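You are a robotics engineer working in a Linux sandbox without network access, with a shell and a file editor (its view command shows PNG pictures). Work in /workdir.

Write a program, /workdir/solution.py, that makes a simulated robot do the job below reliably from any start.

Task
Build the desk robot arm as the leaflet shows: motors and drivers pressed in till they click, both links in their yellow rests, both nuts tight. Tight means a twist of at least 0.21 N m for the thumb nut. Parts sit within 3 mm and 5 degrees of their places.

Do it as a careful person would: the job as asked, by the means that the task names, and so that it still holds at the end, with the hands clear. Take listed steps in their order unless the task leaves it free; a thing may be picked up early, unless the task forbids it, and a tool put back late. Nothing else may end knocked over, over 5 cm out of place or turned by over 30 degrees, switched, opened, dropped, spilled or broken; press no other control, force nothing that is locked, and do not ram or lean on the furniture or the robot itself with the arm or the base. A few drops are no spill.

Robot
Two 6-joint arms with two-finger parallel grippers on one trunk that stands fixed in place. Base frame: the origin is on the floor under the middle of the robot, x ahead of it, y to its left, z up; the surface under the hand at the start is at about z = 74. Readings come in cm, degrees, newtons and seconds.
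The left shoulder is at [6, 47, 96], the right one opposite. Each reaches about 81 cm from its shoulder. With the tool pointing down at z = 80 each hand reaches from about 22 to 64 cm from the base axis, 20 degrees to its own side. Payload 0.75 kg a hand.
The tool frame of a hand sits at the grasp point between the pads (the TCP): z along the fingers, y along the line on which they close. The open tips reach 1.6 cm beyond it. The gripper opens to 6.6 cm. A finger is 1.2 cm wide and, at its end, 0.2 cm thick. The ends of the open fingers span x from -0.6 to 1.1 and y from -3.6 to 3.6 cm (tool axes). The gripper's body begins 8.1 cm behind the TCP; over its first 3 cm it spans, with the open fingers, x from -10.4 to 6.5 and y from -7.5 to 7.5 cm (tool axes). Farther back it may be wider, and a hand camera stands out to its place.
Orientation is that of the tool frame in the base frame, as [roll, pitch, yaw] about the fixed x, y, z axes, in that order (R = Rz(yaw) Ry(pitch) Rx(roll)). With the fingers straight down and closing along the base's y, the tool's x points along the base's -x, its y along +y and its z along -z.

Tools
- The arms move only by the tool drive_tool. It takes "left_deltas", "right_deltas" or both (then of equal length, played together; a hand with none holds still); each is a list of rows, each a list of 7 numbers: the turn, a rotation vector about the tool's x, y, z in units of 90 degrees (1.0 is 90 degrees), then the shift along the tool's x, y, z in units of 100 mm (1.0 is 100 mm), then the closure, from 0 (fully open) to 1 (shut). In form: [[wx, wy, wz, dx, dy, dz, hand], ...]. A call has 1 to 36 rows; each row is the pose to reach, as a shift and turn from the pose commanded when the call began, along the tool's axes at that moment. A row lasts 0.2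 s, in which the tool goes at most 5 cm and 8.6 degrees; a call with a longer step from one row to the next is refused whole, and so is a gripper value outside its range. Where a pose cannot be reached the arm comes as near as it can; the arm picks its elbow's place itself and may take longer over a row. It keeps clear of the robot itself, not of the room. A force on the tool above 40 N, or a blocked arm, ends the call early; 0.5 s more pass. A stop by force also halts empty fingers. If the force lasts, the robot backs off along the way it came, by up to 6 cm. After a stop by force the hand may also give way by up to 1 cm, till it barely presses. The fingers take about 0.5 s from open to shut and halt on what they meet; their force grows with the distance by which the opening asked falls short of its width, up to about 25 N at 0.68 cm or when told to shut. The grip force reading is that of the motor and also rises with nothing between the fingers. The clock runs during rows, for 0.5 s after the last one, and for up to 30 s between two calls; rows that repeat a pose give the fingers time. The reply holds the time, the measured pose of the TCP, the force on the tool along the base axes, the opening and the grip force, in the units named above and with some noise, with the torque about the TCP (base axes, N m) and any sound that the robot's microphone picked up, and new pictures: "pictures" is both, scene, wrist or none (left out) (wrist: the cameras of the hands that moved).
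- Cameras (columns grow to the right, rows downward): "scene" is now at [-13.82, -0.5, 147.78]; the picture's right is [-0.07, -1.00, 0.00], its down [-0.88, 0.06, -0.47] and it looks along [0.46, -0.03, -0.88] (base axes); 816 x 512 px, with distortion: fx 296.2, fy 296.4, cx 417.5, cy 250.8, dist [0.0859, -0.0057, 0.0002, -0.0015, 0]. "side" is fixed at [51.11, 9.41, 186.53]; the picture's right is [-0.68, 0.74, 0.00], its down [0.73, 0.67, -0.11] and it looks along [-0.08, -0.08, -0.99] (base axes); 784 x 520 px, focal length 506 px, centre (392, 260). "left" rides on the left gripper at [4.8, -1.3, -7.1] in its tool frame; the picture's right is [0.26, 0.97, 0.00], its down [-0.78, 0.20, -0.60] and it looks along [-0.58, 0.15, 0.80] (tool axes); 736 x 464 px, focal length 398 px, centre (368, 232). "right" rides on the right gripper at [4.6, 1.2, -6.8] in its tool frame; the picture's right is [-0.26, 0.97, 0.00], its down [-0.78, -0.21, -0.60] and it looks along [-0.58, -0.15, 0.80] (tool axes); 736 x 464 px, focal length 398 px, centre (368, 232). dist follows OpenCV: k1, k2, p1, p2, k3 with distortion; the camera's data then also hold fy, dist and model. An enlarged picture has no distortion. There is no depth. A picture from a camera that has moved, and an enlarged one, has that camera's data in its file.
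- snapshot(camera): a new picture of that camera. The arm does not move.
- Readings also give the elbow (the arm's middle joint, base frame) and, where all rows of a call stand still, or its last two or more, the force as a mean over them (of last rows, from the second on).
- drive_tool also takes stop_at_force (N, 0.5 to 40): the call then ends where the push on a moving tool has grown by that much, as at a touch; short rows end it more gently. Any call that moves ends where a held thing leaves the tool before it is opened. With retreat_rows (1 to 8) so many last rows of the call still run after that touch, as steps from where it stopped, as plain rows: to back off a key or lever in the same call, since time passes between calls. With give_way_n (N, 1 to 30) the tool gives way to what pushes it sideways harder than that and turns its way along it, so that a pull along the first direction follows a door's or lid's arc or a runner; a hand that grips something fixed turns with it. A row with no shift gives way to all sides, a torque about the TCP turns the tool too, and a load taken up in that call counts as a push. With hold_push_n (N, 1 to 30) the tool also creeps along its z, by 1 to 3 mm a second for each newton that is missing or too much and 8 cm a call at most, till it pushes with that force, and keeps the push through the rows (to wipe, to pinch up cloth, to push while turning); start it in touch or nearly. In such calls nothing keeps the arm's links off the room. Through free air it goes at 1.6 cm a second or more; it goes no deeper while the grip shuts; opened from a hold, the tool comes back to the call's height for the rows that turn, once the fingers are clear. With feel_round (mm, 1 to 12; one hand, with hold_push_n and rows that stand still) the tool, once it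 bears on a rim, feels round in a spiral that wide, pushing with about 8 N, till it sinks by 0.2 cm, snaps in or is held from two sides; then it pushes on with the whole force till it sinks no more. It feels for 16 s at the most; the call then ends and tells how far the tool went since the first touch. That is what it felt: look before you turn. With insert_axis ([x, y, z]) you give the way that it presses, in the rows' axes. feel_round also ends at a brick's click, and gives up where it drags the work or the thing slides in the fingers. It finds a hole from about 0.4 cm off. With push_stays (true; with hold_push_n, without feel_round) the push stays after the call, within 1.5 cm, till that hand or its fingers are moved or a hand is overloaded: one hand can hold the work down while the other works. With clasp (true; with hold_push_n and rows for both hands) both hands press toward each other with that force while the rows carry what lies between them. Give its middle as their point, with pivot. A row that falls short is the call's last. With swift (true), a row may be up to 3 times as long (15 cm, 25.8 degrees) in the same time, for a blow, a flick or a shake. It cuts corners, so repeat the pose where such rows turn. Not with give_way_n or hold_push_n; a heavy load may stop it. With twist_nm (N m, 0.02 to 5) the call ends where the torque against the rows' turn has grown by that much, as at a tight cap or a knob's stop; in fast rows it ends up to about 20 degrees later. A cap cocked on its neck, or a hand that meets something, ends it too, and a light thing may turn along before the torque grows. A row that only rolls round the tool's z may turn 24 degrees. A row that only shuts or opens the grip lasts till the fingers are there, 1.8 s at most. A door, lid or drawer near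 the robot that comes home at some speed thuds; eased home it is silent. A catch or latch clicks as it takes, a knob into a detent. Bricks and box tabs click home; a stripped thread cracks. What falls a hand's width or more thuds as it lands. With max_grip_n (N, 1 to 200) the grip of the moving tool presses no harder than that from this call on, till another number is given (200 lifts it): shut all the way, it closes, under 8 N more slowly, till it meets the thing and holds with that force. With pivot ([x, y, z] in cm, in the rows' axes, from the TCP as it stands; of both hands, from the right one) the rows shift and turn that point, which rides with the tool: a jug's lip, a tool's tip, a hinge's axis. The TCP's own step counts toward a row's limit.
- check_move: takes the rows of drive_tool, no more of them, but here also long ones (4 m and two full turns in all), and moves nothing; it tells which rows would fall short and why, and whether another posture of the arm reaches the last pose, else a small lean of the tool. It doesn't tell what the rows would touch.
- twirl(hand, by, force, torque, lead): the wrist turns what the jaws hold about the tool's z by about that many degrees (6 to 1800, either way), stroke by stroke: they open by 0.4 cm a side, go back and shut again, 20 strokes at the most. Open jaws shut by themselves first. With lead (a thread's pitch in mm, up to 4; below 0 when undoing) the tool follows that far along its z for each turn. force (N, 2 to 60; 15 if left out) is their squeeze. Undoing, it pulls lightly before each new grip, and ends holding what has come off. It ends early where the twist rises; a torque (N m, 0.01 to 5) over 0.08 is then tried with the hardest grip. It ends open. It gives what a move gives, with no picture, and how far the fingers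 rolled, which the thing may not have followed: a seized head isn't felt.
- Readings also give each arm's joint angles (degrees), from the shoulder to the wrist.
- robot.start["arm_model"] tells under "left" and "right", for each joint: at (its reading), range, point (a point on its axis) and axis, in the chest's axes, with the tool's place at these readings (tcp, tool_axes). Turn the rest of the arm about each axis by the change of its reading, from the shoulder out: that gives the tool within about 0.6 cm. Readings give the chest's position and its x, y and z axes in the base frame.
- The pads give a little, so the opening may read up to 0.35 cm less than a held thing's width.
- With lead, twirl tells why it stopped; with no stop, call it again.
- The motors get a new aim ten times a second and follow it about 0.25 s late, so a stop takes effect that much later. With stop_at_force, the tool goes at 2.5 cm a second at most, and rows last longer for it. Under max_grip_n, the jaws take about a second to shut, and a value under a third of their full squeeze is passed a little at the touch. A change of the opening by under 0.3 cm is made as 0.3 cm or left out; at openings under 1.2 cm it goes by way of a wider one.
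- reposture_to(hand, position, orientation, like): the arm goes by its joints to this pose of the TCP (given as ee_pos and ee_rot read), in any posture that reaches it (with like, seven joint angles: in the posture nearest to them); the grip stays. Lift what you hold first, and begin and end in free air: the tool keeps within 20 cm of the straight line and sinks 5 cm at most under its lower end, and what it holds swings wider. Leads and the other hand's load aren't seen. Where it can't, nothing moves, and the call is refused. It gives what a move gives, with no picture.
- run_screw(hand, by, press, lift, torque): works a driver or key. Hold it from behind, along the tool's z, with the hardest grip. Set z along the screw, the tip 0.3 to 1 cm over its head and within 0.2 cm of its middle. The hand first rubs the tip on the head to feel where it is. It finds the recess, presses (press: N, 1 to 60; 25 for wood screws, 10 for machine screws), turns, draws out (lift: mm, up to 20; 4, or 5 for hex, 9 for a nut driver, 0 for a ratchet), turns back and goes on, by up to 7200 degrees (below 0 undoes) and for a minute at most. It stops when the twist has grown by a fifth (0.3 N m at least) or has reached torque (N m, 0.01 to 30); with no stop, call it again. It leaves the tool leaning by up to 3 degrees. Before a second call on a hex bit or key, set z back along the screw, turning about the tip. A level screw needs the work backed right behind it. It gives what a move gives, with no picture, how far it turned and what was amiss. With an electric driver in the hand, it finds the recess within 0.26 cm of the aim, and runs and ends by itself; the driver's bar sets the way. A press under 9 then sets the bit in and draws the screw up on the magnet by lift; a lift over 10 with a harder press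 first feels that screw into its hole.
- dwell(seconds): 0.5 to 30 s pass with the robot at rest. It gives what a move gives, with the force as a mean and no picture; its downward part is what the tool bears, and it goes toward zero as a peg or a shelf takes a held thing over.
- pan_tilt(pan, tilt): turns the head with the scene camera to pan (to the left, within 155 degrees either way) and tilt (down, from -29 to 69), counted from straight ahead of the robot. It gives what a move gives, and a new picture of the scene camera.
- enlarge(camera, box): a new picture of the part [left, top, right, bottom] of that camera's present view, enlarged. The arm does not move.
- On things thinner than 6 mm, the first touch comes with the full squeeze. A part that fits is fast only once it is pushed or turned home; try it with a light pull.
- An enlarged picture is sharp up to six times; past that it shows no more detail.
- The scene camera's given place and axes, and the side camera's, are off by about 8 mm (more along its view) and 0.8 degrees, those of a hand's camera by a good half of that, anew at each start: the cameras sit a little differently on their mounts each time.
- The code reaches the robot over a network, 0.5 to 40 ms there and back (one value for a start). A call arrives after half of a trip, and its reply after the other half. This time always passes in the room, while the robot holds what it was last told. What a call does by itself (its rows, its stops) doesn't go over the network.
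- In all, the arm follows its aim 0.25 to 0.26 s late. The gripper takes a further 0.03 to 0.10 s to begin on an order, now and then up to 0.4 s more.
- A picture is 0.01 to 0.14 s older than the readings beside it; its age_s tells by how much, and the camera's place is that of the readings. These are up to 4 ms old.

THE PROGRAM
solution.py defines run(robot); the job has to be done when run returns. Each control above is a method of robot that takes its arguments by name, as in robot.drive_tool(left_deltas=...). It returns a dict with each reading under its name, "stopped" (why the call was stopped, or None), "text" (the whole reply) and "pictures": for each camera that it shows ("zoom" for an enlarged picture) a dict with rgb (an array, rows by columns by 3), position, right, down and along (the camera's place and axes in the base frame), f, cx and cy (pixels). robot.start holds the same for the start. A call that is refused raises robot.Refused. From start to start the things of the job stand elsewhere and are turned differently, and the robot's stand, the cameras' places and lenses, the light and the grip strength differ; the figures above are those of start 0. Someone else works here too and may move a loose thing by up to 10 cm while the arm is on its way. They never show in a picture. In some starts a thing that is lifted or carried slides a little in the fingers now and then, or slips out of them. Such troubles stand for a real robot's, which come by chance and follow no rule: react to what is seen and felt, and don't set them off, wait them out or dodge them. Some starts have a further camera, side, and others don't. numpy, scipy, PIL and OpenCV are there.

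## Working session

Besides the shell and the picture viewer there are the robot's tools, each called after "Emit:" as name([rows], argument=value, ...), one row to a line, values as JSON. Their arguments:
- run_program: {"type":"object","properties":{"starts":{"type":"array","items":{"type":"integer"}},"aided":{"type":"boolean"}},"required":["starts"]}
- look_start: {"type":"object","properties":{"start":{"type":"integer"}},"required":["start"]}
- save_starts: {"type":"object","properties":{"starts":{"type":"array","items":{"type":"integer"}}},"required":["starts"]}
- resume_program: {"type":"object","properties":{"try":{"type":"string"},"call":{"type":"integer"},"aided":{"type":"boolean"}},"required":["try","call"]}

Start 0 reads:
t: 0.0
left_ee_pos: [31.43, 16.41, 105.62]
left_ee_rot: [179.5, -0.4, -180.0]
left_wrist_force: [0.2, -0.3, 0.5]
left_moment: [-0.01, 0.0, -0.05]
left_opening: 6.61
left_grip_force: 0.0
left_joint angles: [50.3, 7.8, 0.0, 80.8, 0.0, 92.0, 50.2]
left_elbow: [12.39, 39.3, 124.89]
right_ee_pos: [33.27, -12.12, 103.15]
right_ee_rot: [-179.4, -0.4, -179.9]
right_wrist_force: [0.6, 0.3, -0.4]
right_moment: [-0.05, 0.01, 0.0]
right_opening: 6.61
right_grip_force: 0.0
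right_joint angles: [52.0, 17.1, 0.0, 72.5, 0.0, 91.2, 51.9]
right_elbow: [14.91, -35.61, 122.91]
chest position: [-0.01, 0.0, 95.99]
chest axes: [[1.0, 0.0, 0.0], [0.0, 1.0, 0.0], [0.0, 0.0, 1.0]]
head pan, tilt: [-4.2, 62.2]
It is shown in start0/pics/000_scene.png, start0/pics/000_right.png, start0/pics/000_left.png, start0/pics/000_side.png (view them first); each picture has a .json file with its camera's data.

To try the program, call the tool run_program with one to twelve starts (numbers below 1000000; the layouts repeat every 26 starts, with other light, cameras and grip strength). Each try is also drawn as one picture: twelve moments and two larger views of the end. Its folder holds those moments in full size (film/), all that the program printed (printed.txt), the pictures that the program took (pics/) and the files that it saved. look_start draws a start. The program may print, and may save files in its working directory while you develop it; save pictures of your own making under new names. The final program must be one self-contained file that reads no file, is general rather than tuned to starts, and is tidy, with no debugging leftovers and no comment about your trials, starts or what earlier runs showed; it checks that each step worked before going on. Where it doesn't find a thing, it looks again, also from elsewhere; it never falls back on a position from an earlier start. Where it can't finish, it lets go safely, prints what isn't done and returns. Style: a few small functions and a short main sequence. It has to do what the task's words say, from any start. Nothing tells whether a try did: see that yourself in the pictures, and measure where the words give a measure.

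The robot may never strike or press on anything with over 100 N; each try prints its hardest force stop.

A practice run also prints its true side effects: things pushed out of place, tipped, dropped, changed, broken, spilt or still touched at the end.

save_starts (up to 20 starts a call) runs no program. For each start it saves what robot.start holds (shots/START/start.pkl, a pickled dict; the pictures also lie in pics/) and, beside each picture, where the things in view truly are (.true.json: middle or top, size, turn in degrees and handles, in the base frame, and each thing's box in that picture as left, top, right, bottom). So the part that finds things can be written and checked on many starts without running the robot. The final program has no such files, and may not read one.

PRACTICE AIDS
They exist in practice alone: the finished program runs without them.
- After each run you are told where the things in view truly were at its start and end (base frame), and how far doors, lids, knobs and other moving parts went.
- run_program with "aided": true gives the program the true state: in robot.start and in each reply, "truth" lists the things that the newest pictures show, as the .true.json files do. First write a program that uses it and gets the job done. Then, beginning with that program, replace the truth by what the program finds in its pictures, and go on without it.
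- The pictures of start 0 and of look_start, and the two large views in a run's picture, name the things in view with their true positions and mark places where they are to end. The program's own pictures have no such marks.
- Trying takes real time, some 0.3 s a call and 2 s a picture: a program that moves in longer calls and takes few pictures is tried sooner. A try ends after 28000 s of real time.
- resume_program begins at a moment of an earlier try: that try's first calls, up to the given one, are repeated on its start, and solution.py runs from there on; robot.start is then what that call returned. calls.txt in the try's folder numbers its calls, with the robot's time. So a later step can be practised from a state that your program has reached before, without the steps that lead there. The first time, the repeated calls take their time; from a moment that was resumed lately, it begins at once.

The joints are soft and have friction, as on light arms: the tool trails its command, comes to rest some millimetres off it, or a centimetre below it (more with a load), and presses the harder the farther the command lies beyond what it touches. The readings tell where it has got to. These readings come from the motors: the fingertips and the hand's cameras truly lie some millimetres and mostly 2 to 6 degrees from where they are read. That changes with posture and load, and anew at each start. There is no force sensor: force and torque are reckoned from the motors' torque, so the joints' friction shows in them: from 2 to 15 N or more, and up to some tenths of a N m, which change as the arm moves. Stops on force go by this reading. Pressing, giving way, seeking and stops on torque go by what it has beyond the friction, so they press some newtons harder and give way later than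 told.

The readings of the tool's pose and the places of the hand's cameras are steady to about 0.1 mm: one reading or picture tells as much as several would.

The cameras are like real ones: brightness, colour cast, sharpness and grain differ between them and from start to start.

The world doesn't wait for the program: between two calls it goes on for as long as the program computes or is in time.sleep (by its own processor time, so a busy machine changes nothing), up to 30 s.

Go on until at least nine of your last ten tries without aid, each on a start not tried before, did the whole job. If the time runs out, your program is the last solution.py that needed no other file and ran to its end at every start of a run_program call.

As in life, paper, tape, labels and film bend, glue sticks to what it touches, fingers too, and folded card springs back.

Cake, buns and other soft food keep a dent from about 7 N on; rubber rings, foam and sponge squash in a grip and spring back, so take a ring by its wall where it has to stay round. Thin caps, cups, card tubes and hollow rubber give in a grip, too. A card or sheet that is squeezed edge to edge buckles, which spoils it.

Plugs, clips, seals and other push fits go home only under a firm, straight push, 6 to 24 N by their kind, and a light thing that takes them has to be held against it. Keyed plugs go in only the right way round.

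```bash
cd /workdir; ls -laR . | head -100; nproc; free -g; python3 -c "import numpy, scipy, cv2, PIL; print(numpy.__version__, scipy.__version__, cv2.__version__, PIL.__version__)"; python3 --version; pip list 2>/dev/null
```

```text
.:
total 16
drwxr-xr-x  4 agent agent 4096 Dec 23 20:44 .
drwxr-xr-x 22 root  root  4096 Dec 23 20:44 ..
drwxr-xr-x  2 agent agent 4096 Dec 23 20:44 pics
drwxr-xr-x  3 agent agent 4096 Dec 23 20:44 start0

./pics:
total 8
drwxr-xr-x 2 agent agent 4096 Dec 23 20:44 .
drwxr-xr-x 4 agent agent 4096 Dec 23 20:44 ..

./start0:
total 12
drwxr-xr-x 3 agent agent 4096 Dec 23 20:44 .
drwxr-xr-x 4 agent agent 4096 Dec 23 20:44 ..
drwxr-xr-x 2 agent agent 4096 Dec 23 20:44 pics

./start0/pics:
total 1908
drwxr-xr-x 2 agent agent   4096 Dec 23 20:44 .
drwxr-xr-x 3 agent agent   4096 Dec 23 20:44 ..
-rw-r--r-- 1 agent agent    196 Jan  1  1970 000_left.json
-rw-r--r-- 1 agent agent 462523 Jan  1  1970 000_left.png
-rw-r--r-- 1 agent agent    198 Jan  1  1970 000_right.json
-rw-r--r-- 1 agent agent 484646 Jan  1  1970 000_right.png
-rw-r--r-- 1 agent agent    275 Jan  1  1970 000_scene.json
-rw-r--r-- 1 agent agent 452301 Jan  1  1970 000_scene.png
-rw-r--r-- 1 agent agent    193 Jan  1  1970 000_side.json
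-rw-r--r-- 1 agent agent 521933 Jan  1  1970 000_side.png
2
               total        used        free      shared  buff/cache   available
Mem:               3           0           3           0           0           3
Swap:              0           0           0
2.3.5 1.16.1 4.12.0 12.3.0
Python 3.13.15
```

View /workdir/start0/pics/000_scene.png

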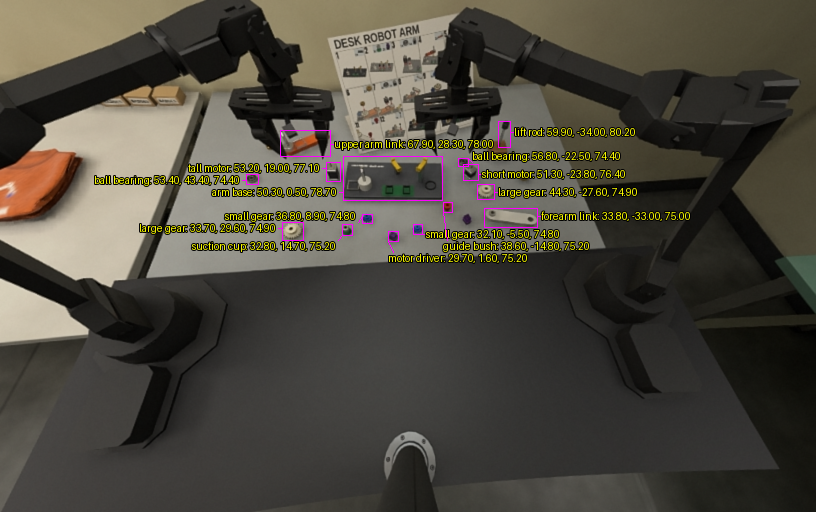

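View /workdir/start0/pics/000_right.png

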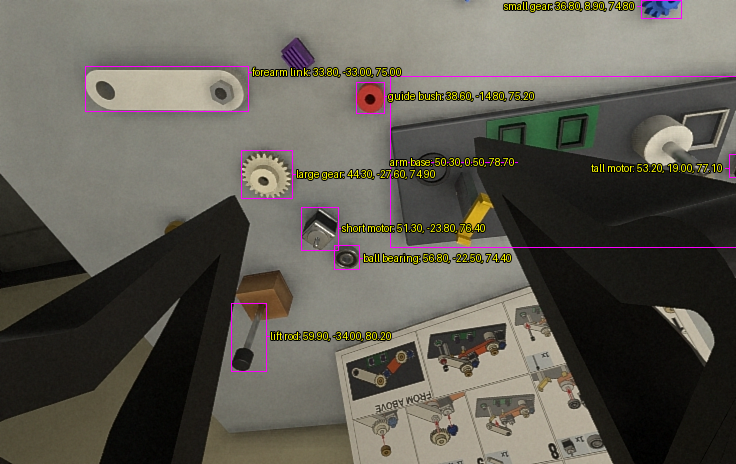

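View /workdir/start0/pics/000_left.png

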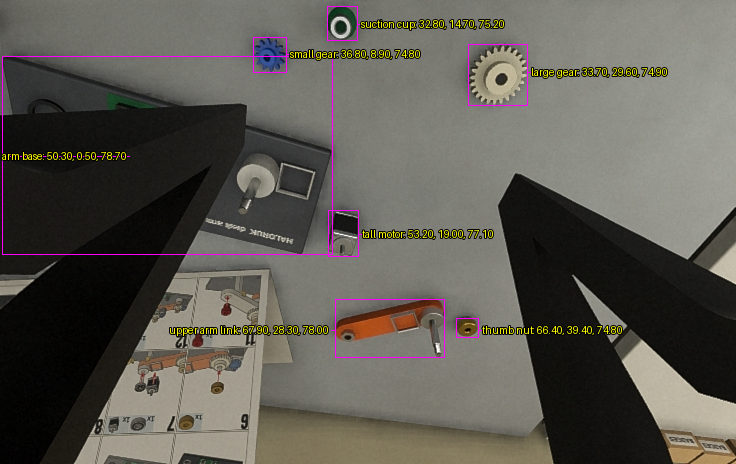

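View /workdir/start0/pics/000_side.png

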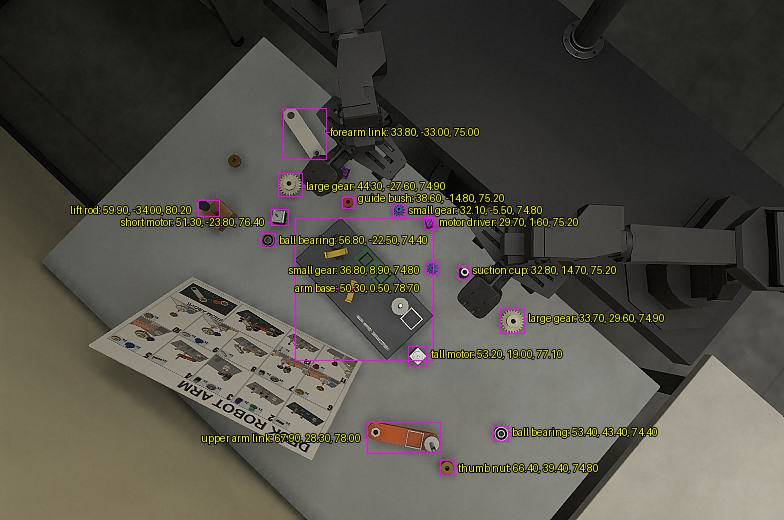

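```bash
cd /workdir; for f in start0/pics/*.json; do echo $f; cat $f; echo; done
```

```text
start0/pics/000_left.json
{"position": [26.65, 15.16, 112.74], "right": [-0.2561, 0.9666, 0.0109], "down": [0.7791, 0.1997, 0.5942], "along": [0.5721, 0.1607, -0.8043], "f": 398.1, "cx": 368.0, "cy": 232.0, "age_s": 0.082}
start0/pics/000_right.json
{"position": [28.64, -10.95, 109.95], "right": [0.2541, 0.9671, -0.0105], "down": [0.7798, -0.1985, 0.5936], "along": [0.5721, -0.159, -0.8046], "f": 398.1, "cx": 368.0, "cy": 232.0, "age_s": 0.104}
start0/pics/000_scene.json
{"position": [-13.82, -0.5, 147.78], "right": [-0.0725, -0.9974, 0.0], "down": [-0.8824, 0.0641, -0.4661], "along": [0.4649, -0.0338, -0.8847], "f": 296.2, "cx": 417.5, "cy": 250.8, "fy": 296.4, "dist": [0.0859, -0.0057, 0.0002, -0.0015, 0], "model": "radial", "age_s": 0.09}
start0/pics/000_side.json
{"position": [51.11, 9.41, 186.53], "right": [-0.676, 0.7369, 0.0], "down": [0.732, 0.6716, -0.1147], "along": [-0.0846, -0.0776, -0.9934], "f": 506.3, "cx": 392.0, "cy": 260.0, "age_s": 0.107}
```

Emit:
save_starts(starts=[0,1,2,3,4,5,6,7,8,9,10,11,12])

```text
shots/0: start.pkl, pics/000_scene.true.json, pics/000_right.true.json, pics/000_left.true.json, pics/000_side.true.json
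shots/1: start.pkl, pics/000_scene.true.json, pics/000_right.true.json, pics/000_left.true.json, pics/000_side.true.json
shots/2: start.pkl, pics/000_scene.true.json, pics/000_right.true.json, pics/000_left.true.json, pics/000_side.true.json
shots/3: start.pkl, pics/000_scene.true.json, pics/000_right.true.json, pics/000_left.true.json, pics/000_side.true.json
shots/4: start.pkl, pics/000_scene.true.json, pics/000_right.true.json, pics/000_left.true.json, pics/000_side.true.json
shots/5: start.pkl, pics/000_scene.true.json, pics/000_right.true.json, pics/000_left.true.json, pics/000_side.true.json
shots/6: start.pkl, pics/000_scene.true.json, pics/000_right.true.json, pics/000_left.true.json, pics/000_side.true.json
shots/7: start.pkl, pics/000_scene.true.json, pics/000_right.true.json, pics/000_left.true.json, pics/000_side.true.json
shots/8: start.pkl, pics/000_scene.true.json, pics/000_right.true.json, pics/000_left.true.json, pics/000_side.true.json
shots/9: start.pkl, pics/000_scene.true.json, pics/000_right.true.json, pics/000_left.true.json, pics/000_side.true.json
shots/10: start.pkl, pics/000_scene.true.json, pics/000_right.true.json, pics/000_left.true.json, pics/000_side.true.json
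shots/11: start.pkl, pics/000_scene.true.json, pics/000_right.true.json, pics/000_left.true.json, pics/000_side.true.json
shots/12: start.pkl, pics/000_scene.true.json, pics/000_right.true.json, pics/000_left.true.json, pics/000_side.true.json
```

```bash
cd /workdir; ls shots/0 shots/0/pics; cat shots/0/pics/000_side.true.json; echo; python3 -c "
import pickle
s=pickle.load(open('shots/0/start.pkl','rb'))
for k,v in s.items():
    if k=='pictures':
        for c,p in v.items(): print(c,{a:(b if a!='rgb' else b.shape) for a,b in p.items()})
    else: print(k,repr(v))
"
```

```text
shots/0:
pics
start.pkl

shots/0/pics:
000_left.json
000_left.png
000_left.true.json
000_right.json
000_right.png
000_right.true.json
000_scene.json
000_scene.png
000_scene.true.json
000_side.json
000_side.png
000_side.true.json
{"time_s": 0.0, "things": [{"name": "arm base", "centre": [50.3, 0.5, 78.7], "size": [30.0, 14.0, 9.4], "yaw": -94.0, "tilt": 0, "foot_top_z": [74.0, 83.4], "box": [295, 218, 433, 360]}, {"name": "upper arm link", "centre": [67.9, 28.3, 78.0], "size": [15.6, 3.6, 8.0], "yaw": 121.0, "tilt": 0, "foot_top_z": [74.0, 82.0], "box": [367, 422, 440, 453]}, {"name": "forearm link", "centre": [33.8, -33.0, 75.0], "size": [14.6, 3.6, 2.1], "yaw": -104.0, "tilt": 0, "foot_top_z": [74.0, 76.1], "box": [283, 108, 326, 159]}, {"name": "ball bearing", "centre": [53.4, 43.4, 74.4], "size": [3.0, 2.9, 0.9], "yaw": -86.0, "tilt": 0, "foot_top_z": [74.0, 74.9], "box": [493, 426, 508, 441]}, {"name": "large gear", "centre": [33.7, 29.6, 74.9], "size": [5.2, 5.2, 1.8], "yaw": 90.0, "tilt": 0, "foot_top_z": [74.0, 75.8], "box": [500, 309, 524, 333]}, {"name": "small gear", "centre": [36.8, 8.9, 74.8], "size": [2.8, 2.8, 1.7], "yaw": -77.0, "tilt": 0, "foot_top_z": [74.0, 75.7], "box": [426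, 262, 439, 275]}, {"name": "ball bearing", "centre": [56.8, -22.5, 74.4], "size": [3.0, 2.9, 0.9], "yaw": 69.0, "tilt": 0, "foot_top_z": [74.0, 74.9], "box": [261, 233, 275, 247]}, {"name": "large gear", "centre": [44.3, -27.6, 74.9], "size": [5.2, 5.2, 1.8], "yaw": -169.0, "tilt": 0, "foot_top_z": [74.0, 75.8], "box": [278, 173, 302, 196]}, {"name": "small gear", "centre": [32.1, -5.5, 74.8], "size": [2.8, 2.8, 1.7], "yaw": -11.0, "tilt": 0, "foot_top_z": [74.0, 75.7], "box": [393, 204, 405, 217]}, {"name": "suction cup", "centre": [32.8, 14.7, 75.2], "size": [2.6, 2.6, 2.4], "yaw": 9.0, "tilt": 0, "foot_top_z": [74.0, 76.4], "box": [458, 267, 469, 279]}, {"name": "guide bush", "centre": [38.6, -14.8, 75.2], "size": [2.4, 2.3, 2.4], "yaw": -81.0, "tilt": 0, "foot_top_z": [74.0, 76.4], "box": [342, 197, 354, 208]}, {"name": "lift rod", "centre": [59.9, -34.0, 80.2], "size": [2.0, 2.0, 11.6], "yaw": -90.0, "tilt": 0, "foot_top_z": [74.4, 86.0], "box": [198, 200, 219, 216]}, {"name": "tall motor", "centre": [53.2, 19.0, 77.1], "size": [2.8, 2.8, 6.3], "yaw": 177.0, "tilt": 0, "foot_top_z": [74.0, 80.3], "box": [408, 346, 427, 366]}, {"name": "short motor", "centre": [51.3, -23.8, 76.4], "size": [2.8, 2.8, 4.9], "yaw": 125.0, "tilt": 0, "foot_top_z": [74.0, 78.9], "box": [271, 209, 288, 225]}, {"name": "thumb nut", "centre": [66.4, 39.4, 74.8], "size": [2.8, 2.7, 1.6], "yaw": 83.0, "tilt": 0, "foot_top_z": [74.0, 75.6], "box": [440, 460, 454, 475]}, {"name": "motor driver", "centre": [29.7, 1.6, 75.2], "size": [1.8, 2.4, 2.4], "yaw": -31.0, "tilt": 0, "foot_top_z": [74.0, 76.4], "box": [424, 217, 435, 229]}]}
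stopped None
text 't: 0.0\nleft_ee_pos: [31.43, 16.41, 105.62]\nleft_ee_rot: [179.5, -0.4, -180.0]\nleft_wrist_force: [0.2, -0.3, 0.5]\nleft_moment: [-0.01, 0.0, -0.05]\nleft_opening: 6.61\nleft_grip_force: 0.0\nleft_joint angles: [50.3, 7.8, 0.0, 80.8, 0.0, 92.0, 50.2]\nleft_elbow: [12.39, 39.3, 124.89]\nright_ee_pos: [33.27, -12.12, 103.15]\nright_ee_rot: [-179.4, -0.4, -179.9]\nright_wrist_force: [0.6, 0.3, -0.4]\nright_moment: [-0.05, 0.01, 0.0]\nright_opening: 6.61\nright_grip_force: 0.0\nright_joint angles: [52.0, 17.1, 0.0, 72.5, 0.0, 91.2, 51.9]\nright_elbow: [14.91, -35.61, 122.91]\nchest position: [-0.01, 0.0, 95.99]\nchest axes: [[1.0, 0.0, 0.0], [0.0, 1.0, 0.0], [0.0, 0.0, 1.0]]\nhead pan, tilt: [-4.2, 62.2]'
t 0.0
left_ee_pos [31.43, 16.41, 105.62]
left_ee_rot [179.5, -0.4, -180.0]
left_wrist_force [0.2, -0.3, 0.5]
left_moment [-0.01, 0.0, -0.05]
left_opening 6.61
left_grip_force 0.0
left_joint angles [50.3, 7.8, 0.0, 80.8, 0.0, 92.0, 50.2]
left_elbow [12.39, 39.3, 124.89]
right_ee_pos [33.27, -12.12, 103.15]
right_ee_rot [-179.4, -0.4, -179.9]
right_wrist_force [0.6, 0.3, -0.4]
right_moment [-0.05, 0.01, 0.0]
right_opening 6.61
right_grip_force 0.0
right_joint angles [52.0, 17.1, 0.0, 72.5, 0.0, 91.2, 51.9]
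right_elbow [14.91, -35.61, 122.91]
chest position [-0.01, 0.0, 95.99]
chest axes [[1.0, 0.0, 0.0], [0.0, 1.0, 0.0], [0.0, 0.0, 1.0]]
head pan, tilt [-4.2, 62.2]
scene {'position': array([-13.82,  -0.5 , 147.78]), 'right': array([-0.0725, -0.9974,  0.    ]), 'down': array([-0.8824,  0.0641, -0.4661]), 'along': array([ 0.4649, -0.0338, -0.8847]), 'f': 296.2, 'cx': 417.5, 'cy': 250.8, 'fy': 296.4, 'dist': array([ 0.0859, -0.0057,  0.0002, -0.0015,  0.    ]), 'model': 'radial', 'age_s': 0.09, 'rgb': (512, 816, 3)}
right {'position': array([ 28.64, -10.95, 109.95]), 'right': array([ 0.2541,  0.9671, -0.0105]), 'down': array([ 0.7798, -0.1985,  0.5936]), 'along': array([ 0.5721, -0.159 , -0.8046]), 'f': 398.1, 'cx': 368.0, 'cy': 232.0, 'age_s': 0.104, 'rgb': (464, 736, 3)}
left {'position': array([ 26.65,  15.16, 112.74]), 'right': array([-0.2561,  0.9666,  0.0109]), 'down': array([0.7791, 0.1997, 0.5942]), 'along': array([ 0.5721,  0.1607, -0.8043]), 'f': 398.1, 'cx': 368.0, 'cy': 232.0, 'age_s': 0.082, 'rgb': (464, 736, 3)}
side {'position': array([ 51.11,   9.41, 186.53]), 'right': array([-0.676 ,  0.7369,  0.    ]), 'down': array([ 0.732 ,  0.6716, -0.1147]), 'along': array([-0.0846, -0.0776, -0.9934]), 'f': 506.3, 'cx': 392.0, 'cy': 260.0, 'age_s': 0.107, 'rgb': (520, 784, 3)}
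arm_model {'left': {'at': [50.28, 7.85, 0.0, 80.84, 0.0, 92.0, 50.22], 'range': [[-175.0, 175.0], [-104.0, 70.0], [0.0, 0.0], [2.0, 178.0], [-175.0, 175.0], [-105.0, 126.0], [-175.0, 175.0]], 'point': [[6.0, 47.0, -4.8], [6.0, 47.0, 0.0], [6.0, 47.0, 0.0], [12.39, 39.31, 28.91], [25.16, 23.93, 29.36], [31.55, 16.24, 29.59], [31.47, 16.34, 19.12]], 'axis': [[0.0, 0.0, -1.0], [0.7692, 0.639, 0.0], [0.0, 0.0, 0.0], [0.7692, 0.639, 0.0], [-0.6388, 0.769, -0.023], [0.7692, 0.639, -0.0001], [0.0077, -0.0092, 0.9999]], 'slides': [False, False, False, False, False, False, False], 'tcp': [31.41, 16.42, 9.62], 'tool_axes': [[-1.0, 0.0003, 0.0069], [0.0004, 1.0, 0.0092], [-0.0069, 0.0092, -0.9999]]}, 'right': {'at': [51.98, 17.13, 0.0, 72.45, 0.03, 91.16, 51.88], 'range': [[-175.0, 175.0], [-104.0, 70.0], [0.0, 0.0], [2.0, 178.0], [-175.0, 175.0], [-105.0, 126.0], [-175.0, 175.0]], 'point': [[6.0, -47.0, -4.81], [6.0, -47.0, 0.0], [6.0, -47.0, 0.0], [14.95, -35.55, 26.91], [27.27, -19.8, 27.06], [33.43, -11.92, 27.13], [33.34, -12.02, 16.66]], 'axis': [[0.0, 0.0, 1.0], [-0.7878, 0.6159, 0.0], [0.0, 0.0, 0.0], [-0.7878, 0.6159, 0.0], [0.6159, 0.7878, 0.0072], [-0.7878, 0.6159, 0.0006], [-0.0085, -0.0099, -0.9999]], 'slides': [False, False, False, False, False, False, False], 'tcp': [33.26, -12.12, 7.16], 'tool_axes': [[-1.0, -0.001, 0.0077], [-0.0011, 1.0, -0.0099], [-0.0077, -0.0099, -0.9999]]}}
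```

Emit:
save_starts(starts=[13,14,15,16,17,18,19,20,21,22,23,24,25])

```text
shots/13: start.pkl, pics/000_scene.true.json, pics/000_right.true.json, pics/000_left.true.json, pics/000_side.true.json
shots/14: start.pkl, pics/000_scene.true.json, pics/000_right.true.json, pics/000_left.true.json, pics/000_side.true.json
shots/15: start.pkl, pics/000_scene.true.json, pics/000_right.true.json, pics/000_left.true.json, pics/000_side.true.json
shots/16: start.pkl, pics/000_scene.true.json, pics/000_right.true.json, pics/000_left.true.json, pics/000_side.true.json
shots/17: start.pkl, pics/000_scene.true.json, pics/000_right.true.json, pics/000_left.true.json, pics/000_side.true.json
shots/18: start.pkl, pics/000_scene.true.json, pics/000_right.true.json, pics/000_left.true.json, pics/000_side.true.json
shots/19: start.pkl, pics/000_scene.true.json, pics/000_right.true.json, pics/000_left.true.json, pics/000_side.true.json
shots/20: start.pkl, pics/000_scene.true.json, pics/000_right.true.json, pics/000_left.true.json, pics/000_side.true.json
shots/21: start.pkl, pics/000_scene.true.json, pics/000_right.true.json, pics/000_left.true.json, pics/000_side.true.json
shots/22: start.pkl, pics/000_scene.true.json, pics/000_right.true.json, pics/000_left.true.json, pics/000_side.true.json
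shots/23: start.pkl, pics/000_scene.true.json, pics/000_right.true.json, pics/000_left.true.json, pics/000_side.true.json
shots/24: start.pkl, pics/000_scene.true.json, pics/000_right.true.json, pics/000_left.true.json, pics/000_side.true.json
shots/25: start.pkl, pics/000_scene.true.json, pics/000_right.true.json, pics/000_left.true.json, pics/000_side.true.json
```

```bash
cd /workdir; cat > solution.py <<'EOF'
import numpy as np, pickle
from PIL import Image
def run(robot):
    # move the hands aside
    rows_l=[[0,0,0,0.0,0.04*i*1.0,0,0] for i in range(1,2)]
    n=10
    L=[[0,0,0,0.0,2.5*i/n,-0.5*i/n,0] for i in range(1,n+1)]
    R=[[0,0,0,0.0,-2.9*i/n,-0.5*i/n,0] for i in range(1,n+1)]
    r=robot.drive_tool(left_deltas=L,right_deltas=R,pictures="both")
    print(r['text'])
    print({k:v for k,v in r.items() if k not in('pictures','text')})
    r=robot.pan_tilt(pan=0,tilt=35)
    print(r['text'])
    r=robot.enlarge(camera="scene",box=[320,130,500,330])
    print(r['text'])
    print({k:(v if k!='rgb' else v.shape) for k,v in r['pictures']['zoom'].items()})
    r=robot.enlarge(camera="side",box=[80,270,370,470])
    print(r['text'])
EOF
```

```text
(no output)
```

Emit:
run_program(starts=[0], aided=true)

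```text
start 0: the program ran to its end; ended at 4 s after 4 calls; force stops 0; side effects: none; picture: runs/003_start0/film.png
truly, at the start (base frame, cm): arm base middle [50.3, 0.5, 78.7], turned -94.0 degrees; upper arm link middle [67.9, 28.3, 78.0], turned 121.0 degrees; forearm link middle [33.8, -33.0, 75.0], turned -104.0 degrees; ball bearing middle [53.4, 43.4, 74.4], turned -86.0 degrees; large gear middle [33.7, 29.6, 74.9], turned 90.0 degrees; small gear middle [36.8, 8.9, 74.8], turned -77.0 degrees; ball bearing middle [56.8, -22.5, 74.4], turned 69.0 degrees; large gear middle [44.3, -27.6, 74.9], turned -169.0 degrees; small gear middle [32.1, -5.5, 74.8], turned -11.0 degrees; suction cup middle [32.8, 14.7, 75.2], turned 9.0 degrees; guide bush middle [38.6, -14.8, 75.2], turned -81.0 degrees; lift rod middle [59.9, -34.0, 80.2], turned -90.0 degrees; tall motor middle [53.2, 19.0, 77.1], turned 177.0 degrees; short motor middle [51.3, -23.8, 76.4], turned 125.0 degrees; thumb nut middle [66.4, 39.4, 74.8], turned 83.0 degrees; motor driver middle [29.7, 1.6, 75.2], turned -31.0 degrees
truly, at the end (base frame, cm): arm base middle [50.3, 0.5, 78.7], turned -94.0 degrees; upper arm link middle [67.9, 28.3, 78.0], turned 121.0 degrees; forearm link middle [33.8, -33.0, 75.0], turned -104.0 degrees; ball bearing middle [53.4, 43.4, 74.4], turned -86.0 degrees; large gear middle [33.7, 29.6, 74.9], turned 90.0 degrees; small gear middle [36.8, 8.9, 74.8], turned -77.0 degrees; ball bearing middle [56.8, -22.5, 74.4], turned 69.0 degrees; large gear middle [44.3, -27.6, 74.9], turned -169.0 degrees; small gear middle [32.1, -5.5, 74.8], turned -11.0 degrees; suction cup middle [32.8, 14.7, 75.2], turned 9.0 degrees; guide bush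 middle [38.6, -14.8, 75.2], turned -81.0 degrees; lift rod middle [59.9, -34.0, 80.2], turned -90.0 degrees; tall motor middle [53.2, 19.0, 77.1], turned 177.0 degrees; short motor middle [51.3, -23.8, 76.4], turned 125.0 degrees; thumb nut middle [66.4, 39.4, 74.8], turned 83.0 degrees; motor driver middle [29.7, 1.6, 75.2], turned -31.0 degrees
small gear', 'centre': [36.8, 8.9, 74.8], 'size': [2.8, 2.8, 1.7], 'yaw': -77.0, 'tilt': 0, 'foot_top_z': [74.0, 75.7]}, {'name': 'ball bearing', 'centre': [56.8, -22.5, 74.4], 'size': [3.0, 2.9, 0.9], 'yaw': 69.0, 'tilt': 0, 'foot_top_z': [74.0, 74.9]}, {'name': 'large gear', 'centre': [44.3, -27.6, 74.9], 'size': [5.2, 5.2, 1.8], 'yaw': -169.0, 'tilt': 0, 'foot_top_z': [74.0, 75.8]}, {'name': 'small gear', 'centre': [32.1, -5.5, 74.8], 'size': [2.8, 2.8, 1.7], 'yaw': -11.0, 'tilt': 0, 'foot_top_z': [74.0, 75.7]}, {'name': 'suction cup', 'centre': [32.8, 14.7, 75.2], 'size': [2.6, 2.6, 2.4], 'yaw': 9.0, 'tilt': 0, 'foot_top_z': [74.0, 76.4]}, {'name': 'guide bush', 'centre': [38.6, -14.8, 75.2], 'size': [2.4, 2.3, 2.4], 'yaw': -81.0, 'tilt': 0, 'foot_top_z': [74.0, 76.4]}, {'name': 'lift rod', 'centre': [59.9, -34.0, 80.2], 'size': [2.0, 2.0, 11.6], 'yaw': -90.0, 'tilt': 0, 'foot_top_z': [74.4, 86.0]}, {'name': 'tall motor', 'centre': [53.2, 19.0, 77.1], 'size': [2.8, 2.8, 6.3], 'yaw': 177.0, 'tilt': 0, 'foot_top_z': [74.0, 80.3]}, {'name': 'short motor', 'centre': [51.3, -23.8, 76.4], 'size': [2.8, 2.8, 4.9], 'yaw': 125.0, 'tilt': 0, 'foot_top_z': [74.0, 78.9]}, {'name': 'thumb nut', 'centre': [66.4, 39.4, 74.8], 'size': [2.8, 2.7, 1.6], 'yaw': 83.0, 'tilt': 0, 'foot_top_z': [74.0, 75.6]}, {'name': 'motor driver', 'centre': [29.7, 1.6, 75.2], 'size': [1.8, 2.4, 2.4], 'yaw': -31.0, 'tilt': 0, 'foot_top_z': [74.0, 76.4]}]}
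t: 4.0
left_ee_pos: [31.69, 41.45, 110.55]
left_ee_rot: [179.9, -0.8, 179.9]
left_wrist_force: [5.1, -0.8, 1.3]
left_moment: [0.01, -0.19, 0.06]
left_opening: 6.61
left_grip_force: 0.0
left_joint angles: [12.1, -17.1, 0.0, 99.3, 0.1, 98.7, 12.0]
left_elbow: [2.91, 47.72, 126.4]
right_ee_pos: [33.66, -41.1, 108.07]
right_ee_rot: [179.9, -1.1, 180.0]
right_wrist_force: [5.5, 1.7, 2.2]
right_moment: [0.0, -0.18, -0.02]
right_opening: 6.61
right_grip_force: 0.0
right_joint angles: [11.8, -13.7, 0.0, 100.9, 0.3, 93.9, 11.7]
right_elbow: [4.7, -47.31, 126.6]
chest position: [-0.01, 0.0, 95.99]
chest axes: [[1.0, 0.0, 0.0], [0.0, 1.0, 0.0], [0.0, 0.0, 1.0]]
head pan, tilt: [0.0, 35.1]
2.58 times; it has an f, cx and cy of its own
{'position': array([-11.04,  -0.  , 151.77]), 'right': array([-5.e-04, -1.e+00,  0.e+00]), 'down': array([-5.749e-01,  3.000e-04, -8.182e-01]), 'along': array([ 8.182e-01, -4.000e-04, -5.749e-01]), 'f': 763.9, 'cx': 426.5, 'cy': 307.2, 'age_s': 0.108, 'rgb': (510, 816, 3)}
2.60 times; it has an f, cx and cy of its own
```

```bash
cd /workdir; ls -R runs/003_start0; cat runs/003_start0/calls.txt; cat runs/003_start0/printed.txt | cut -c1-1500 | head -60
```

```text
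runs/003_start0:
calls.txt
film
film.png
pics
printed.txt
solution.py

runs/003_start0/film:
00_0s.png
01_0s.png
02_3s.png
03_3s.png
04_3s.png
05_3s.png
06_4s.png
07_4s.png
08_4s.png
09_4s.png
10_4s.png
11_4s.png

runs/003_start0/pics:
000_left.json
000_left.png
000_right.json
000_right.png
000_scene.json
000_scene.png
000_side.json
000_side.png
001_left.json
001_left.png
001_right.json
001_right.png
001_scene.json
001_scene.png
002_scene.json
002_scene.png
003_zoom.json
003_zoom.png
004_zoom.json
004_zoom.png
1 2.6 s drive_tool
2 4.0 s pan_tilt
3 4.0 s enlarge
4 4.1 s enlarge
t: 2.6
left_ee_pos: [31.73, 41.33, 110.54]
left_ee_rot: [179.9, -0.8, 179.9]
left_wrist_force: [5.6, -1.6, 2.5]
left_moment: [0.02, -0.2, 0.0]
left_opening: 6.61
left_grip_force: 0.0
left_joint angles: [12.4, -17.0, 0.0, 99.2, 0.1, 98.6, 12.2]
left_elbow: [3.01, 47.7, 126.4]
right_ee_pos: [33.67, -40.95, 108.09]
right_ee_rot: [179.9, -1.0, -179.9]
right_wrist_force: [6.3, 2.1, 1.7]
right_moment: [0.09, -0.23, 0.0]
right_opening: 6.61
right_grip_force: 0.1
right_joint angles: [12.1, -13.7, 0.0, 100.8, 0.3, 93.8, 12.0]
right_elbow: [4.7, -47.31, 126.6]
left joints allow a turn about the tool's z of: [180.0, -160.0]
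right joints allow a turn about the tool's z of: [160.0, -180.0]
chest position: [-0.01, 0.0, 95.99]
chest axes: [[1.0, 0.0, 0.0], [0.0, 1.0, 0.0], [0.0, 0.0, 1.0]]
head pan, tilt: [-4.2, 62.2]
{'stopped': None, 't': 2.6, 'left_ee_pos': [31.73, 41.33, 110.54], 'left_ee_rot': [179.9, -0.8, 179.9], 'left_wrist_force': [5.6, -1.6, 2.5], 'left_moment': [0.02, -0.2, 0.0], 'left_opening': 6.61, 'left_grip_force': 0.0, 'left_joint angles': [12.4, -17.0, 0.0, 99.2, 0.1, 98.6, 12.2], 'left_elbow': [3.01, 47.7, 126.4], 'right_ee_pos': [33.67, -40.95, 108.09], 'right_ee_rot': [179.9, -1.0, -179.9], 'right_wrist_force': [6.3, 2.1, 1.7], 'right_moment': [0.09, -0.23, 0.0], 'right_opening': 6.61, 'right_grip_force': 0.1, 'right_joint angles': [12.1, -13.7, 0.0, 100.8, 0.3, 93.8, 12.0], 'right_elbow': [4.7, -47.31, 126.6], "left joints allow a turn about the tool's z of": [180.0, -160.0], "right joints allow a turn about the tool's z of": [160.0, -180.0], 'chest position': [-0.01, 0.0, 95.99], 'chest axes': [[1.0, 0.0, 0.0], [0.0, 1.0, 0.0], [0.0, 0.0, 1.0]], 'head pan, tilt': [-4.2, 62.2], 'truth': [{'name': 'arm base', 'centre': [50.3, 0.5, 78.7], 'size': [30.0, 14.0, 9.4], 'yaw': -94.0, 'tilt': 0, 'foot_top_z': [74.0, 83.4]}, {'name': 'upper arm link', 'centre': [67.9, 28.3, 78.0], 'size': [15.6, 3.6, 8.0], 'yaw': 121.0, 'tilt': 0, 'foot_top_z': [74.0, 82.0]}, {'name': 'forearm link', 'centre': [33.8, -33.0, 75.0], 'size': [14.6, 3.6, 2.1], 'yaw': -104.0, 'tilt': 0, 'foot_top_z': [74.0, 76.1]}, {'name': 'ball bearing', 'centre': [53.4, 43.4, 74.4], 'size': [3.0, 2.9, 0.9], 'yaw': -86.0, 'tilt': 0, 'foot_top_z': [74.0, 74.9]}, {'name': 'large gear', 'centre': [33.7, 29.6, 74.9],
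t: 4.0
left_ee_pos: [31.69, 41.45, 110.55]
left_ee_rot: [179.9, -0.8, 179.9]
left_wrist_force: [5.1, -0.8, 1.3]
left_moment: [0.01, -0.19, 0.06]
left_opening: 6.61
left_grip_force: 0.0
left_joint angles: [12.1, -17.1, 0.0, 99.3, 0.1, 98.7, 12.0]
left_elbow: [2.91, 47.72, 126.4]
right_ee_pos: [33.66, -41.1, 108.07]
right_ee_rot: [179.9, -1.1, 180.0]
right_wrist_force: [5.5, 1.7, 2.2]
right_moment: [0.0, -0.18, -0.02]
right_opening: 6.61
right_grip_force: 0.0
right_joint angles: [11.8, -13.7, 0.0, 100.9, 0.3, 93.9, 11.7]
right_elbow: [4.7, -47.31, 126.6]
chest position: [-0.01, 0.0, 95.99]
chest axes: [[1.0, 0.0, 0.0], [0.0, 1.0, 0.0], [0.0, 0.0, 1.0]]
head pan, tilt: [0.0, 35.1]
2.58 times; it has an f, cx and cy of its own
{'position': array([-11.04,  -0.  , 151.77]), 'right': array([-5.e-04, -1.e+00,  0.e+00]), 'down': array([-5.749e-01,  3.000e-04, -8.182e-01]), 'along': array([ 8.182e-01, -4.000e-04, -5.749e-01]), 'f': 763.9, 'cx': 426.5, 'cy': 307.2, 'age_s': 0.108, 'rgb': (510, 816, 3)}
2.60 times; it has an f, cx and cy of its own
```

View /workdir/runs/003_start0/pics/003_zoom.png

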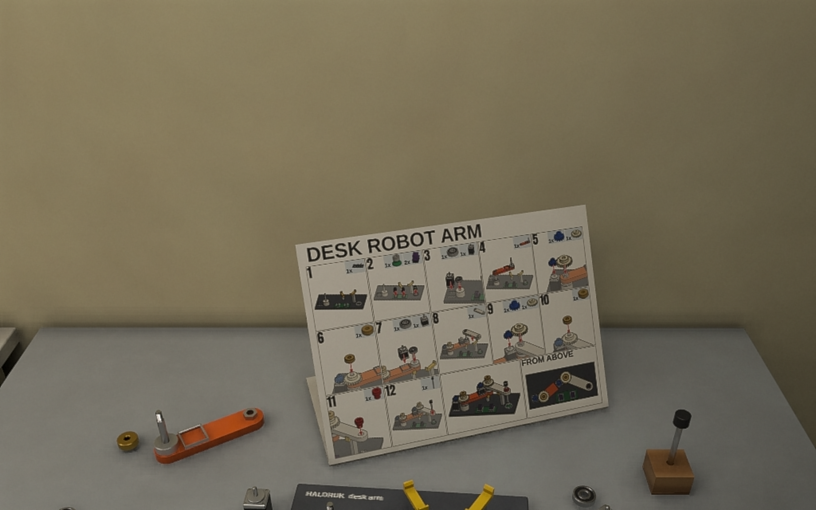

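View /workdir/runs/003_start0/pics/004_zoom.png

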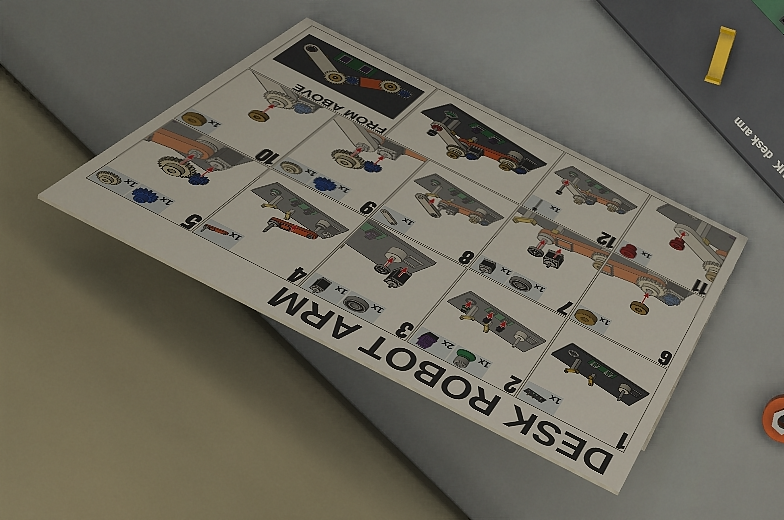

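View /workdir/runs/003_start0/film.png

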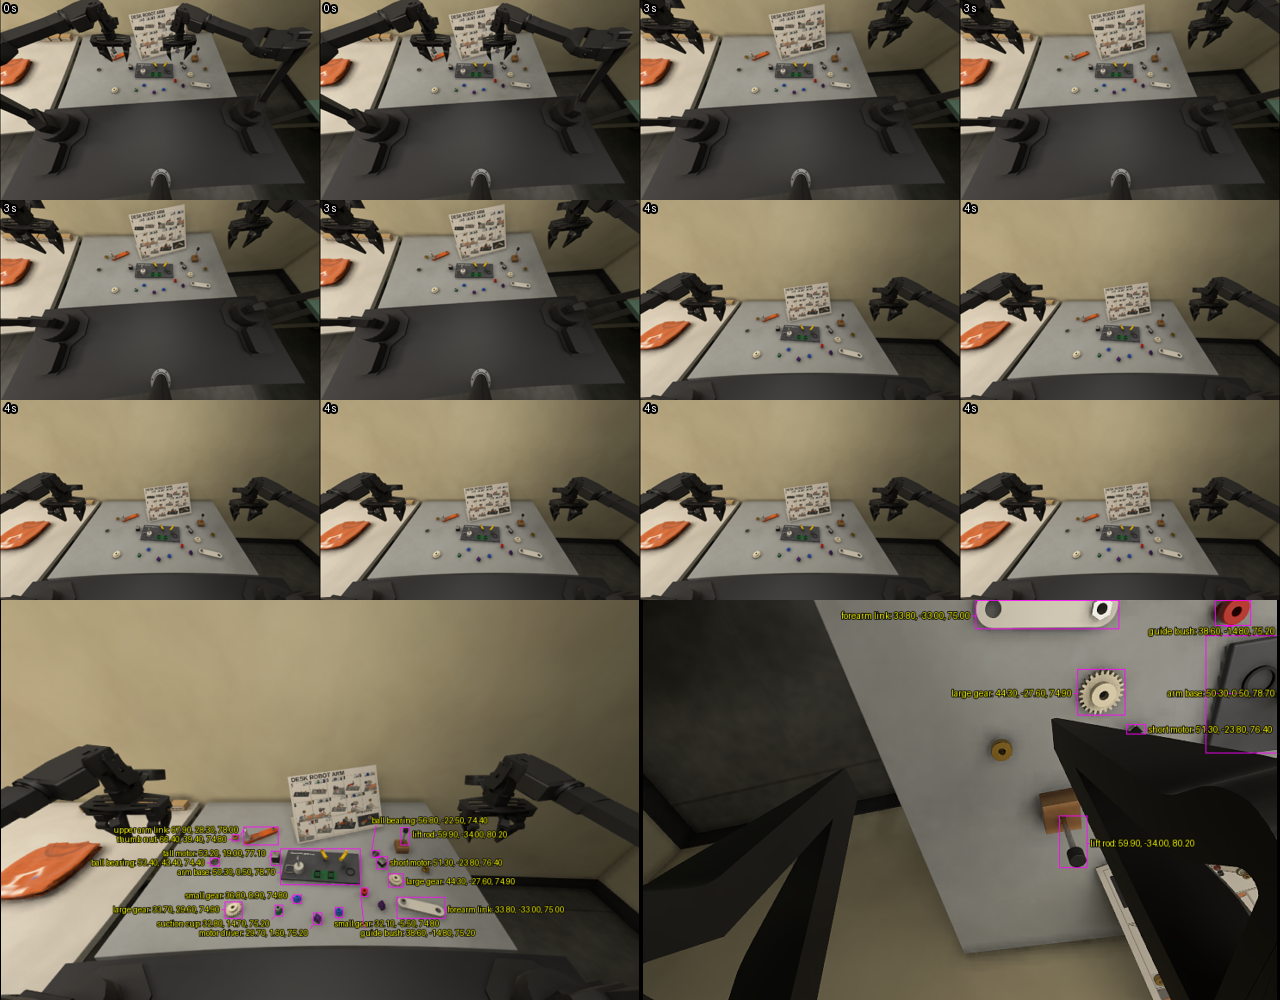

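```bash
cd /workdir; mkdir -p dev; cat > dev/lib0.py <<'EOF'
import numpy as np, pickle
from scipy.spatial.transform import Rotation as Rot
from PIL import Image
def RPY(r): return Rot.from_euler('xyz',r,degrees=True).as_matrix()
DOWN=RPY([180,0,180])
def Rz(a): return Rot.from_euler('z',a,degrees=True).as_matrix()
def Ry(a): return Rot.from_euler('y',a,degrees=True).as_matrix()
def Rx(a): return Rot.from_euler('x',a,degrees=True).as_matrix()
class Arm:
    def __init__(s,robot,side):
        s.robot=robot; s.side=side; s.r=robot.start
        s.p=np.array(s.r[side+'_ee_pos']); s.R=RPY(s.r[side+'_ee_rot']); s.g=0
    def pos(s): return np.array(s.r[s.side+'_ee_pos'])
    def rot(s): return RPY(s.r[s.side+'_ee_rot'])
    def move(s,p,R=None,g=None,step=4.0,hold=0,**kw):
        R=s.R if R is None else R; g=s.g if g is None else g
        p=np.array(p,float)
        d=s.R.T@(p-s.p); w=Rot.from_matrix(s.R.T@R).as_rotvec(degrees=True)
        n=int(max(1,np.ceil(np.linalg.norm(d)/step),np.ceil(np.linalg.norm(w)/7.5)))
        rows=[[*(w*i/n/90),*(d*i/n/10),g] for i in range(1,n+1)]
        rows+= [rows[-1]]*hold
        rows=[[float(v) for v in r] for r in rows]
        kw.setdefault('pictures','none')
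        s.r=s.robot.drive_tool(**{s.side+'_deltas':rows},**kw)
        s.p=p; s.R=R; s.g=g
        return s.r
def proj(pic,P):
    d=np.array(P,float)-pic['position']
    z=d@pic['along']
    return np.array([pic['cx']+pic['f']*(d@pic['right'])/z, pic['cy']+pic['f']*(d@pic['down'])/z])
def zoom_at(robot,side,pic,P,k=6):
    u,v=proj(pic,P); H,W=pic['rgb'].shape[:2]
    w,h=W/k/2,H/k/2
    u=min(max(u,w),W-w); v=min(max(v,h),H-h)
    return robot.enlarge(camera=side,box=[int(u-w),int(v-h),int(u+w),int(v+h)])
EOF
cat dev/lib0.py > solution.py; cat >> solution.py <<'EOF'
def run(robot):
    L=Arm(robot,'left'); R=Arm(robot,'right')
    L.move([30,40,108])
    r=R.move([48,-8,105],Ry(-10)@DOWN,pictures='wrist')
    r=R.move([52,-8,103],Ry(-12)@DOWN,pictures='wrist')
    print(r['text'])
    r=R.move([52,-8,108],Ry(10)@DOWN,pictures='wrist')
    r=R.move([50,-8,100],Ry(-40)@DOWN,pictures='wrist')
    r=R.move([50,-8,100],Ry(-55)@DOWN,pictures='wrist')
    print(r['text'])
EOF
```

```text
(no output)
```

Emit:
run_program(starts=[0])

```text
start 0: the program ran to its end; ended at 8 s after 6 calls; force stops 0; side effects: none; picture: runs/004_start0/film.png
truly, at the start (base frame, cm): arm base middle [50.3, 0.5, 78.7], turned -94.0 degrees; upper arm link middle [67.9, 28.3, 78.0], turned 121.0 degrees; forearm link middle [33.8, -33.0, 75.0], turned -104.0 degrees; ball bearing middle [53.4, 43.4, 74.4], turned -86.0 degrees; large gear middle [33.7, 29.6, 74.9], turned 90.0 degrees; small gear middle [36.8, 8.9, 74.8], turned -77.0 degrees; ball bearing middle [56.8, -22.5, 74.4], turned 69.0 degrees; large gear middle [44.3, -27.6, 74.9], turned -169.0 degrees; small gear middle [32.1, -5.5, 74.8], turned -11.0 degrees; suction cup middle [32.8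, 14.7, 75.2], turned 9.0 degrees; guide bush middle [38.6, -14.8, 75.2], turned -81.0 degrees; lift rod middle [59.9, -34.0, 80.2], turned -90.0 degrees; tall motor middle [53.2, 19.0, 77.1], turned 177.0 degrees; short motor middle [51.3, -23.8, 76.4], turned 125.0 degrees; thumb nut middle [66.4, 39.4, 74.8], turned 83.0 degrees; motor driver middle [29.7, 1.6, 75.2], turned -31.0 degrees
truly, at the end (base frame, cm): arm base middle [50.3, 0.5, 78.7], turned -94.0 degrees; upper arm link middle [67.9, 28.3, 78.0], turned 121.0 degrees; forearm link middle [33.8, -33.0, 75.0], turned -104.0 degrees; ball bearing middle [53.4, 43.4, 74.4], turned -86.0 degrees; large gear middle [33.7, 29.6, 74.9], turned 90.0 degrees; small gear middle [36.8, 8.9, 74.8], turned -77.0 degrees; ball bearing middle [56.8, -22.5, 74.4], turned 69.0 degrees; large gear middle [44.3, -27.6, 74.9], turned -169.0 degrees; small gear middle [32.1, -5.5, 74.8], turned -11.0 degrees; suction cup middle [32.8, 14.7, 75.2], turned 9.0 degrees; guide bush middle [38.6, -14.8, 75.2], turned -81.0 degrees; lift rod middle [59.9, -34.0, 80.2], turned -90.0 degrees; tall motor middle [53.2, 19.0, 77.1], turned 177.0 degrees; short motor middle [51.3, -23.8, 76.4], turned 125.0 degrees; thumb nut middle [66.4, 39.4, 74.8], turned 83.0 degrees; motor driver middle [29.7, 1.6, 75.2], turned -31.0 degrees
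t: 4.1
left_ee_pos: [30.29, 39.99, 107.74]
left_ee_rot: [-180.0, -0.7, -179.8]
left_wrist_force: [5.3, -1.3, 1.7]
left_moment: [0.02, -0.17, 0.03]
left_opening: 6.61
left_grip_force: 0.1
left_joint angles: [16.0, -19.5, 0.0, 106.8, 0.2, 93.5, 16.1]
left_elbow: [1.79, 48.19, 126.31]
right_ee_pos: [46.59, -8.55, 104.17]
right_ee_rot: [179.9, 8.5, 179.9]
right_wrist_force: [0.3, 0.3, -1.2]
right_moment: [-0.15, 0.17, -0.05]
right_opening: 6.61
right_grip_force: 0.1
right_joint angles: [45.6, 51.5, 0.0, 11.0, -6.5, 111.4, 42.9]
right_elbow: [24.98, -27.62, 110.0]
right hand out of reach, approached as far as the arm can: row 1 (row 1: the arm is stretched; short by 1.7 cm and 1.0 degrees)
right joints allow a turn about the tool's z of: [130.0, -210.0]
chest position: [-0.01, 0.0, 95.99]
chest axes: [[1.0, 0.0, 0.0], [0.0, 1.0, 0.0], [0.0, 0.0, 1.0]]
head pan, tilt: [-4.2, 62.2]
t: 8.0
left_ee_pos: [30.24, 40.02, 107.71]
left_ee_rot: [-180.0, -0.8, -179.8]
left_wrist_force: [4.4, -2.1, 1.5]
left_moment: [-0.01, -0.13, 0.04]
left_opening: 6.61
left_grip_force: 0.1
left_joint angles: [15.9, -19.6, 0.0, 106.9, 0.2, 93.6, 16.1]
left_elbow: [1.7, 48.23, 126.31]
right_ee_pos: [47.38, -8.59, 96.97]
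right_ee_rot: [176.0, 73.7, 176.0]
right_wrist_force: [1.7, 1.1, 2.7]
right_moment: [0.1, 0.14, 0.15]
right_opening: 6.61
right_grip_force: 0.0
right_joint angles: [59.9, 28.5, 0.0, 95.9, -92.9, 56.1, 122.0]
right_elbow: [15.78, -30.11, 119.5]
right joints allow a turn about the tool's z of: [50.0, -290.0]
chest position: [-0.01, 0.0, 95.99]
chest axes: [[1.0, 0.0, 0.0], [0.0, 1.0, 0.0], [0.0, 0.0, 1.0]]
head pan, tilt: [-4.2, 62.2]
```

```bash
cd /workdir; cat > dev/mont.py <<'EOF'
import sys
from PIL import Image, ImageDraw
def mont(files,out,cols=2,scale=1.0,labels=True):
    ims=[Image.open(f).convert('RGB') for f in files]
    ims=[i.resize((int(i.width*scale),int(i.height*scale)),Image.LANCZOS) for i in ims]
    w=max(i.width for i in ims); h=max(i.height for i in ims)
    rows=(len(ims)+cols-1)//cols
    M=Image.new('RGB',(w*cols,h*rows))
    d=ImageDraw.Draw(M)
    for k,i in enumerate(ims):
        M.paste(i,((k%cols)*w,(k//cols)*h))
        if labels: d.text(((k%cols)*w+3,(k//cols)*h+3),'/'.join(files[k].split('/')[-3:]).replace('pics/',''),fill=(255,255,0))
    M.save(out)
if __name__=='__main__':
    mont(sys.argv[4:],sys.argv[1],int(sys.argv[2]),float(sys.argv[3]))
EOF
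python3 dev/mont.py /tmp/m.png 2 0.9 runs/004_start0/pics/00[1-9]_right.png
```

```text
(no output)
```

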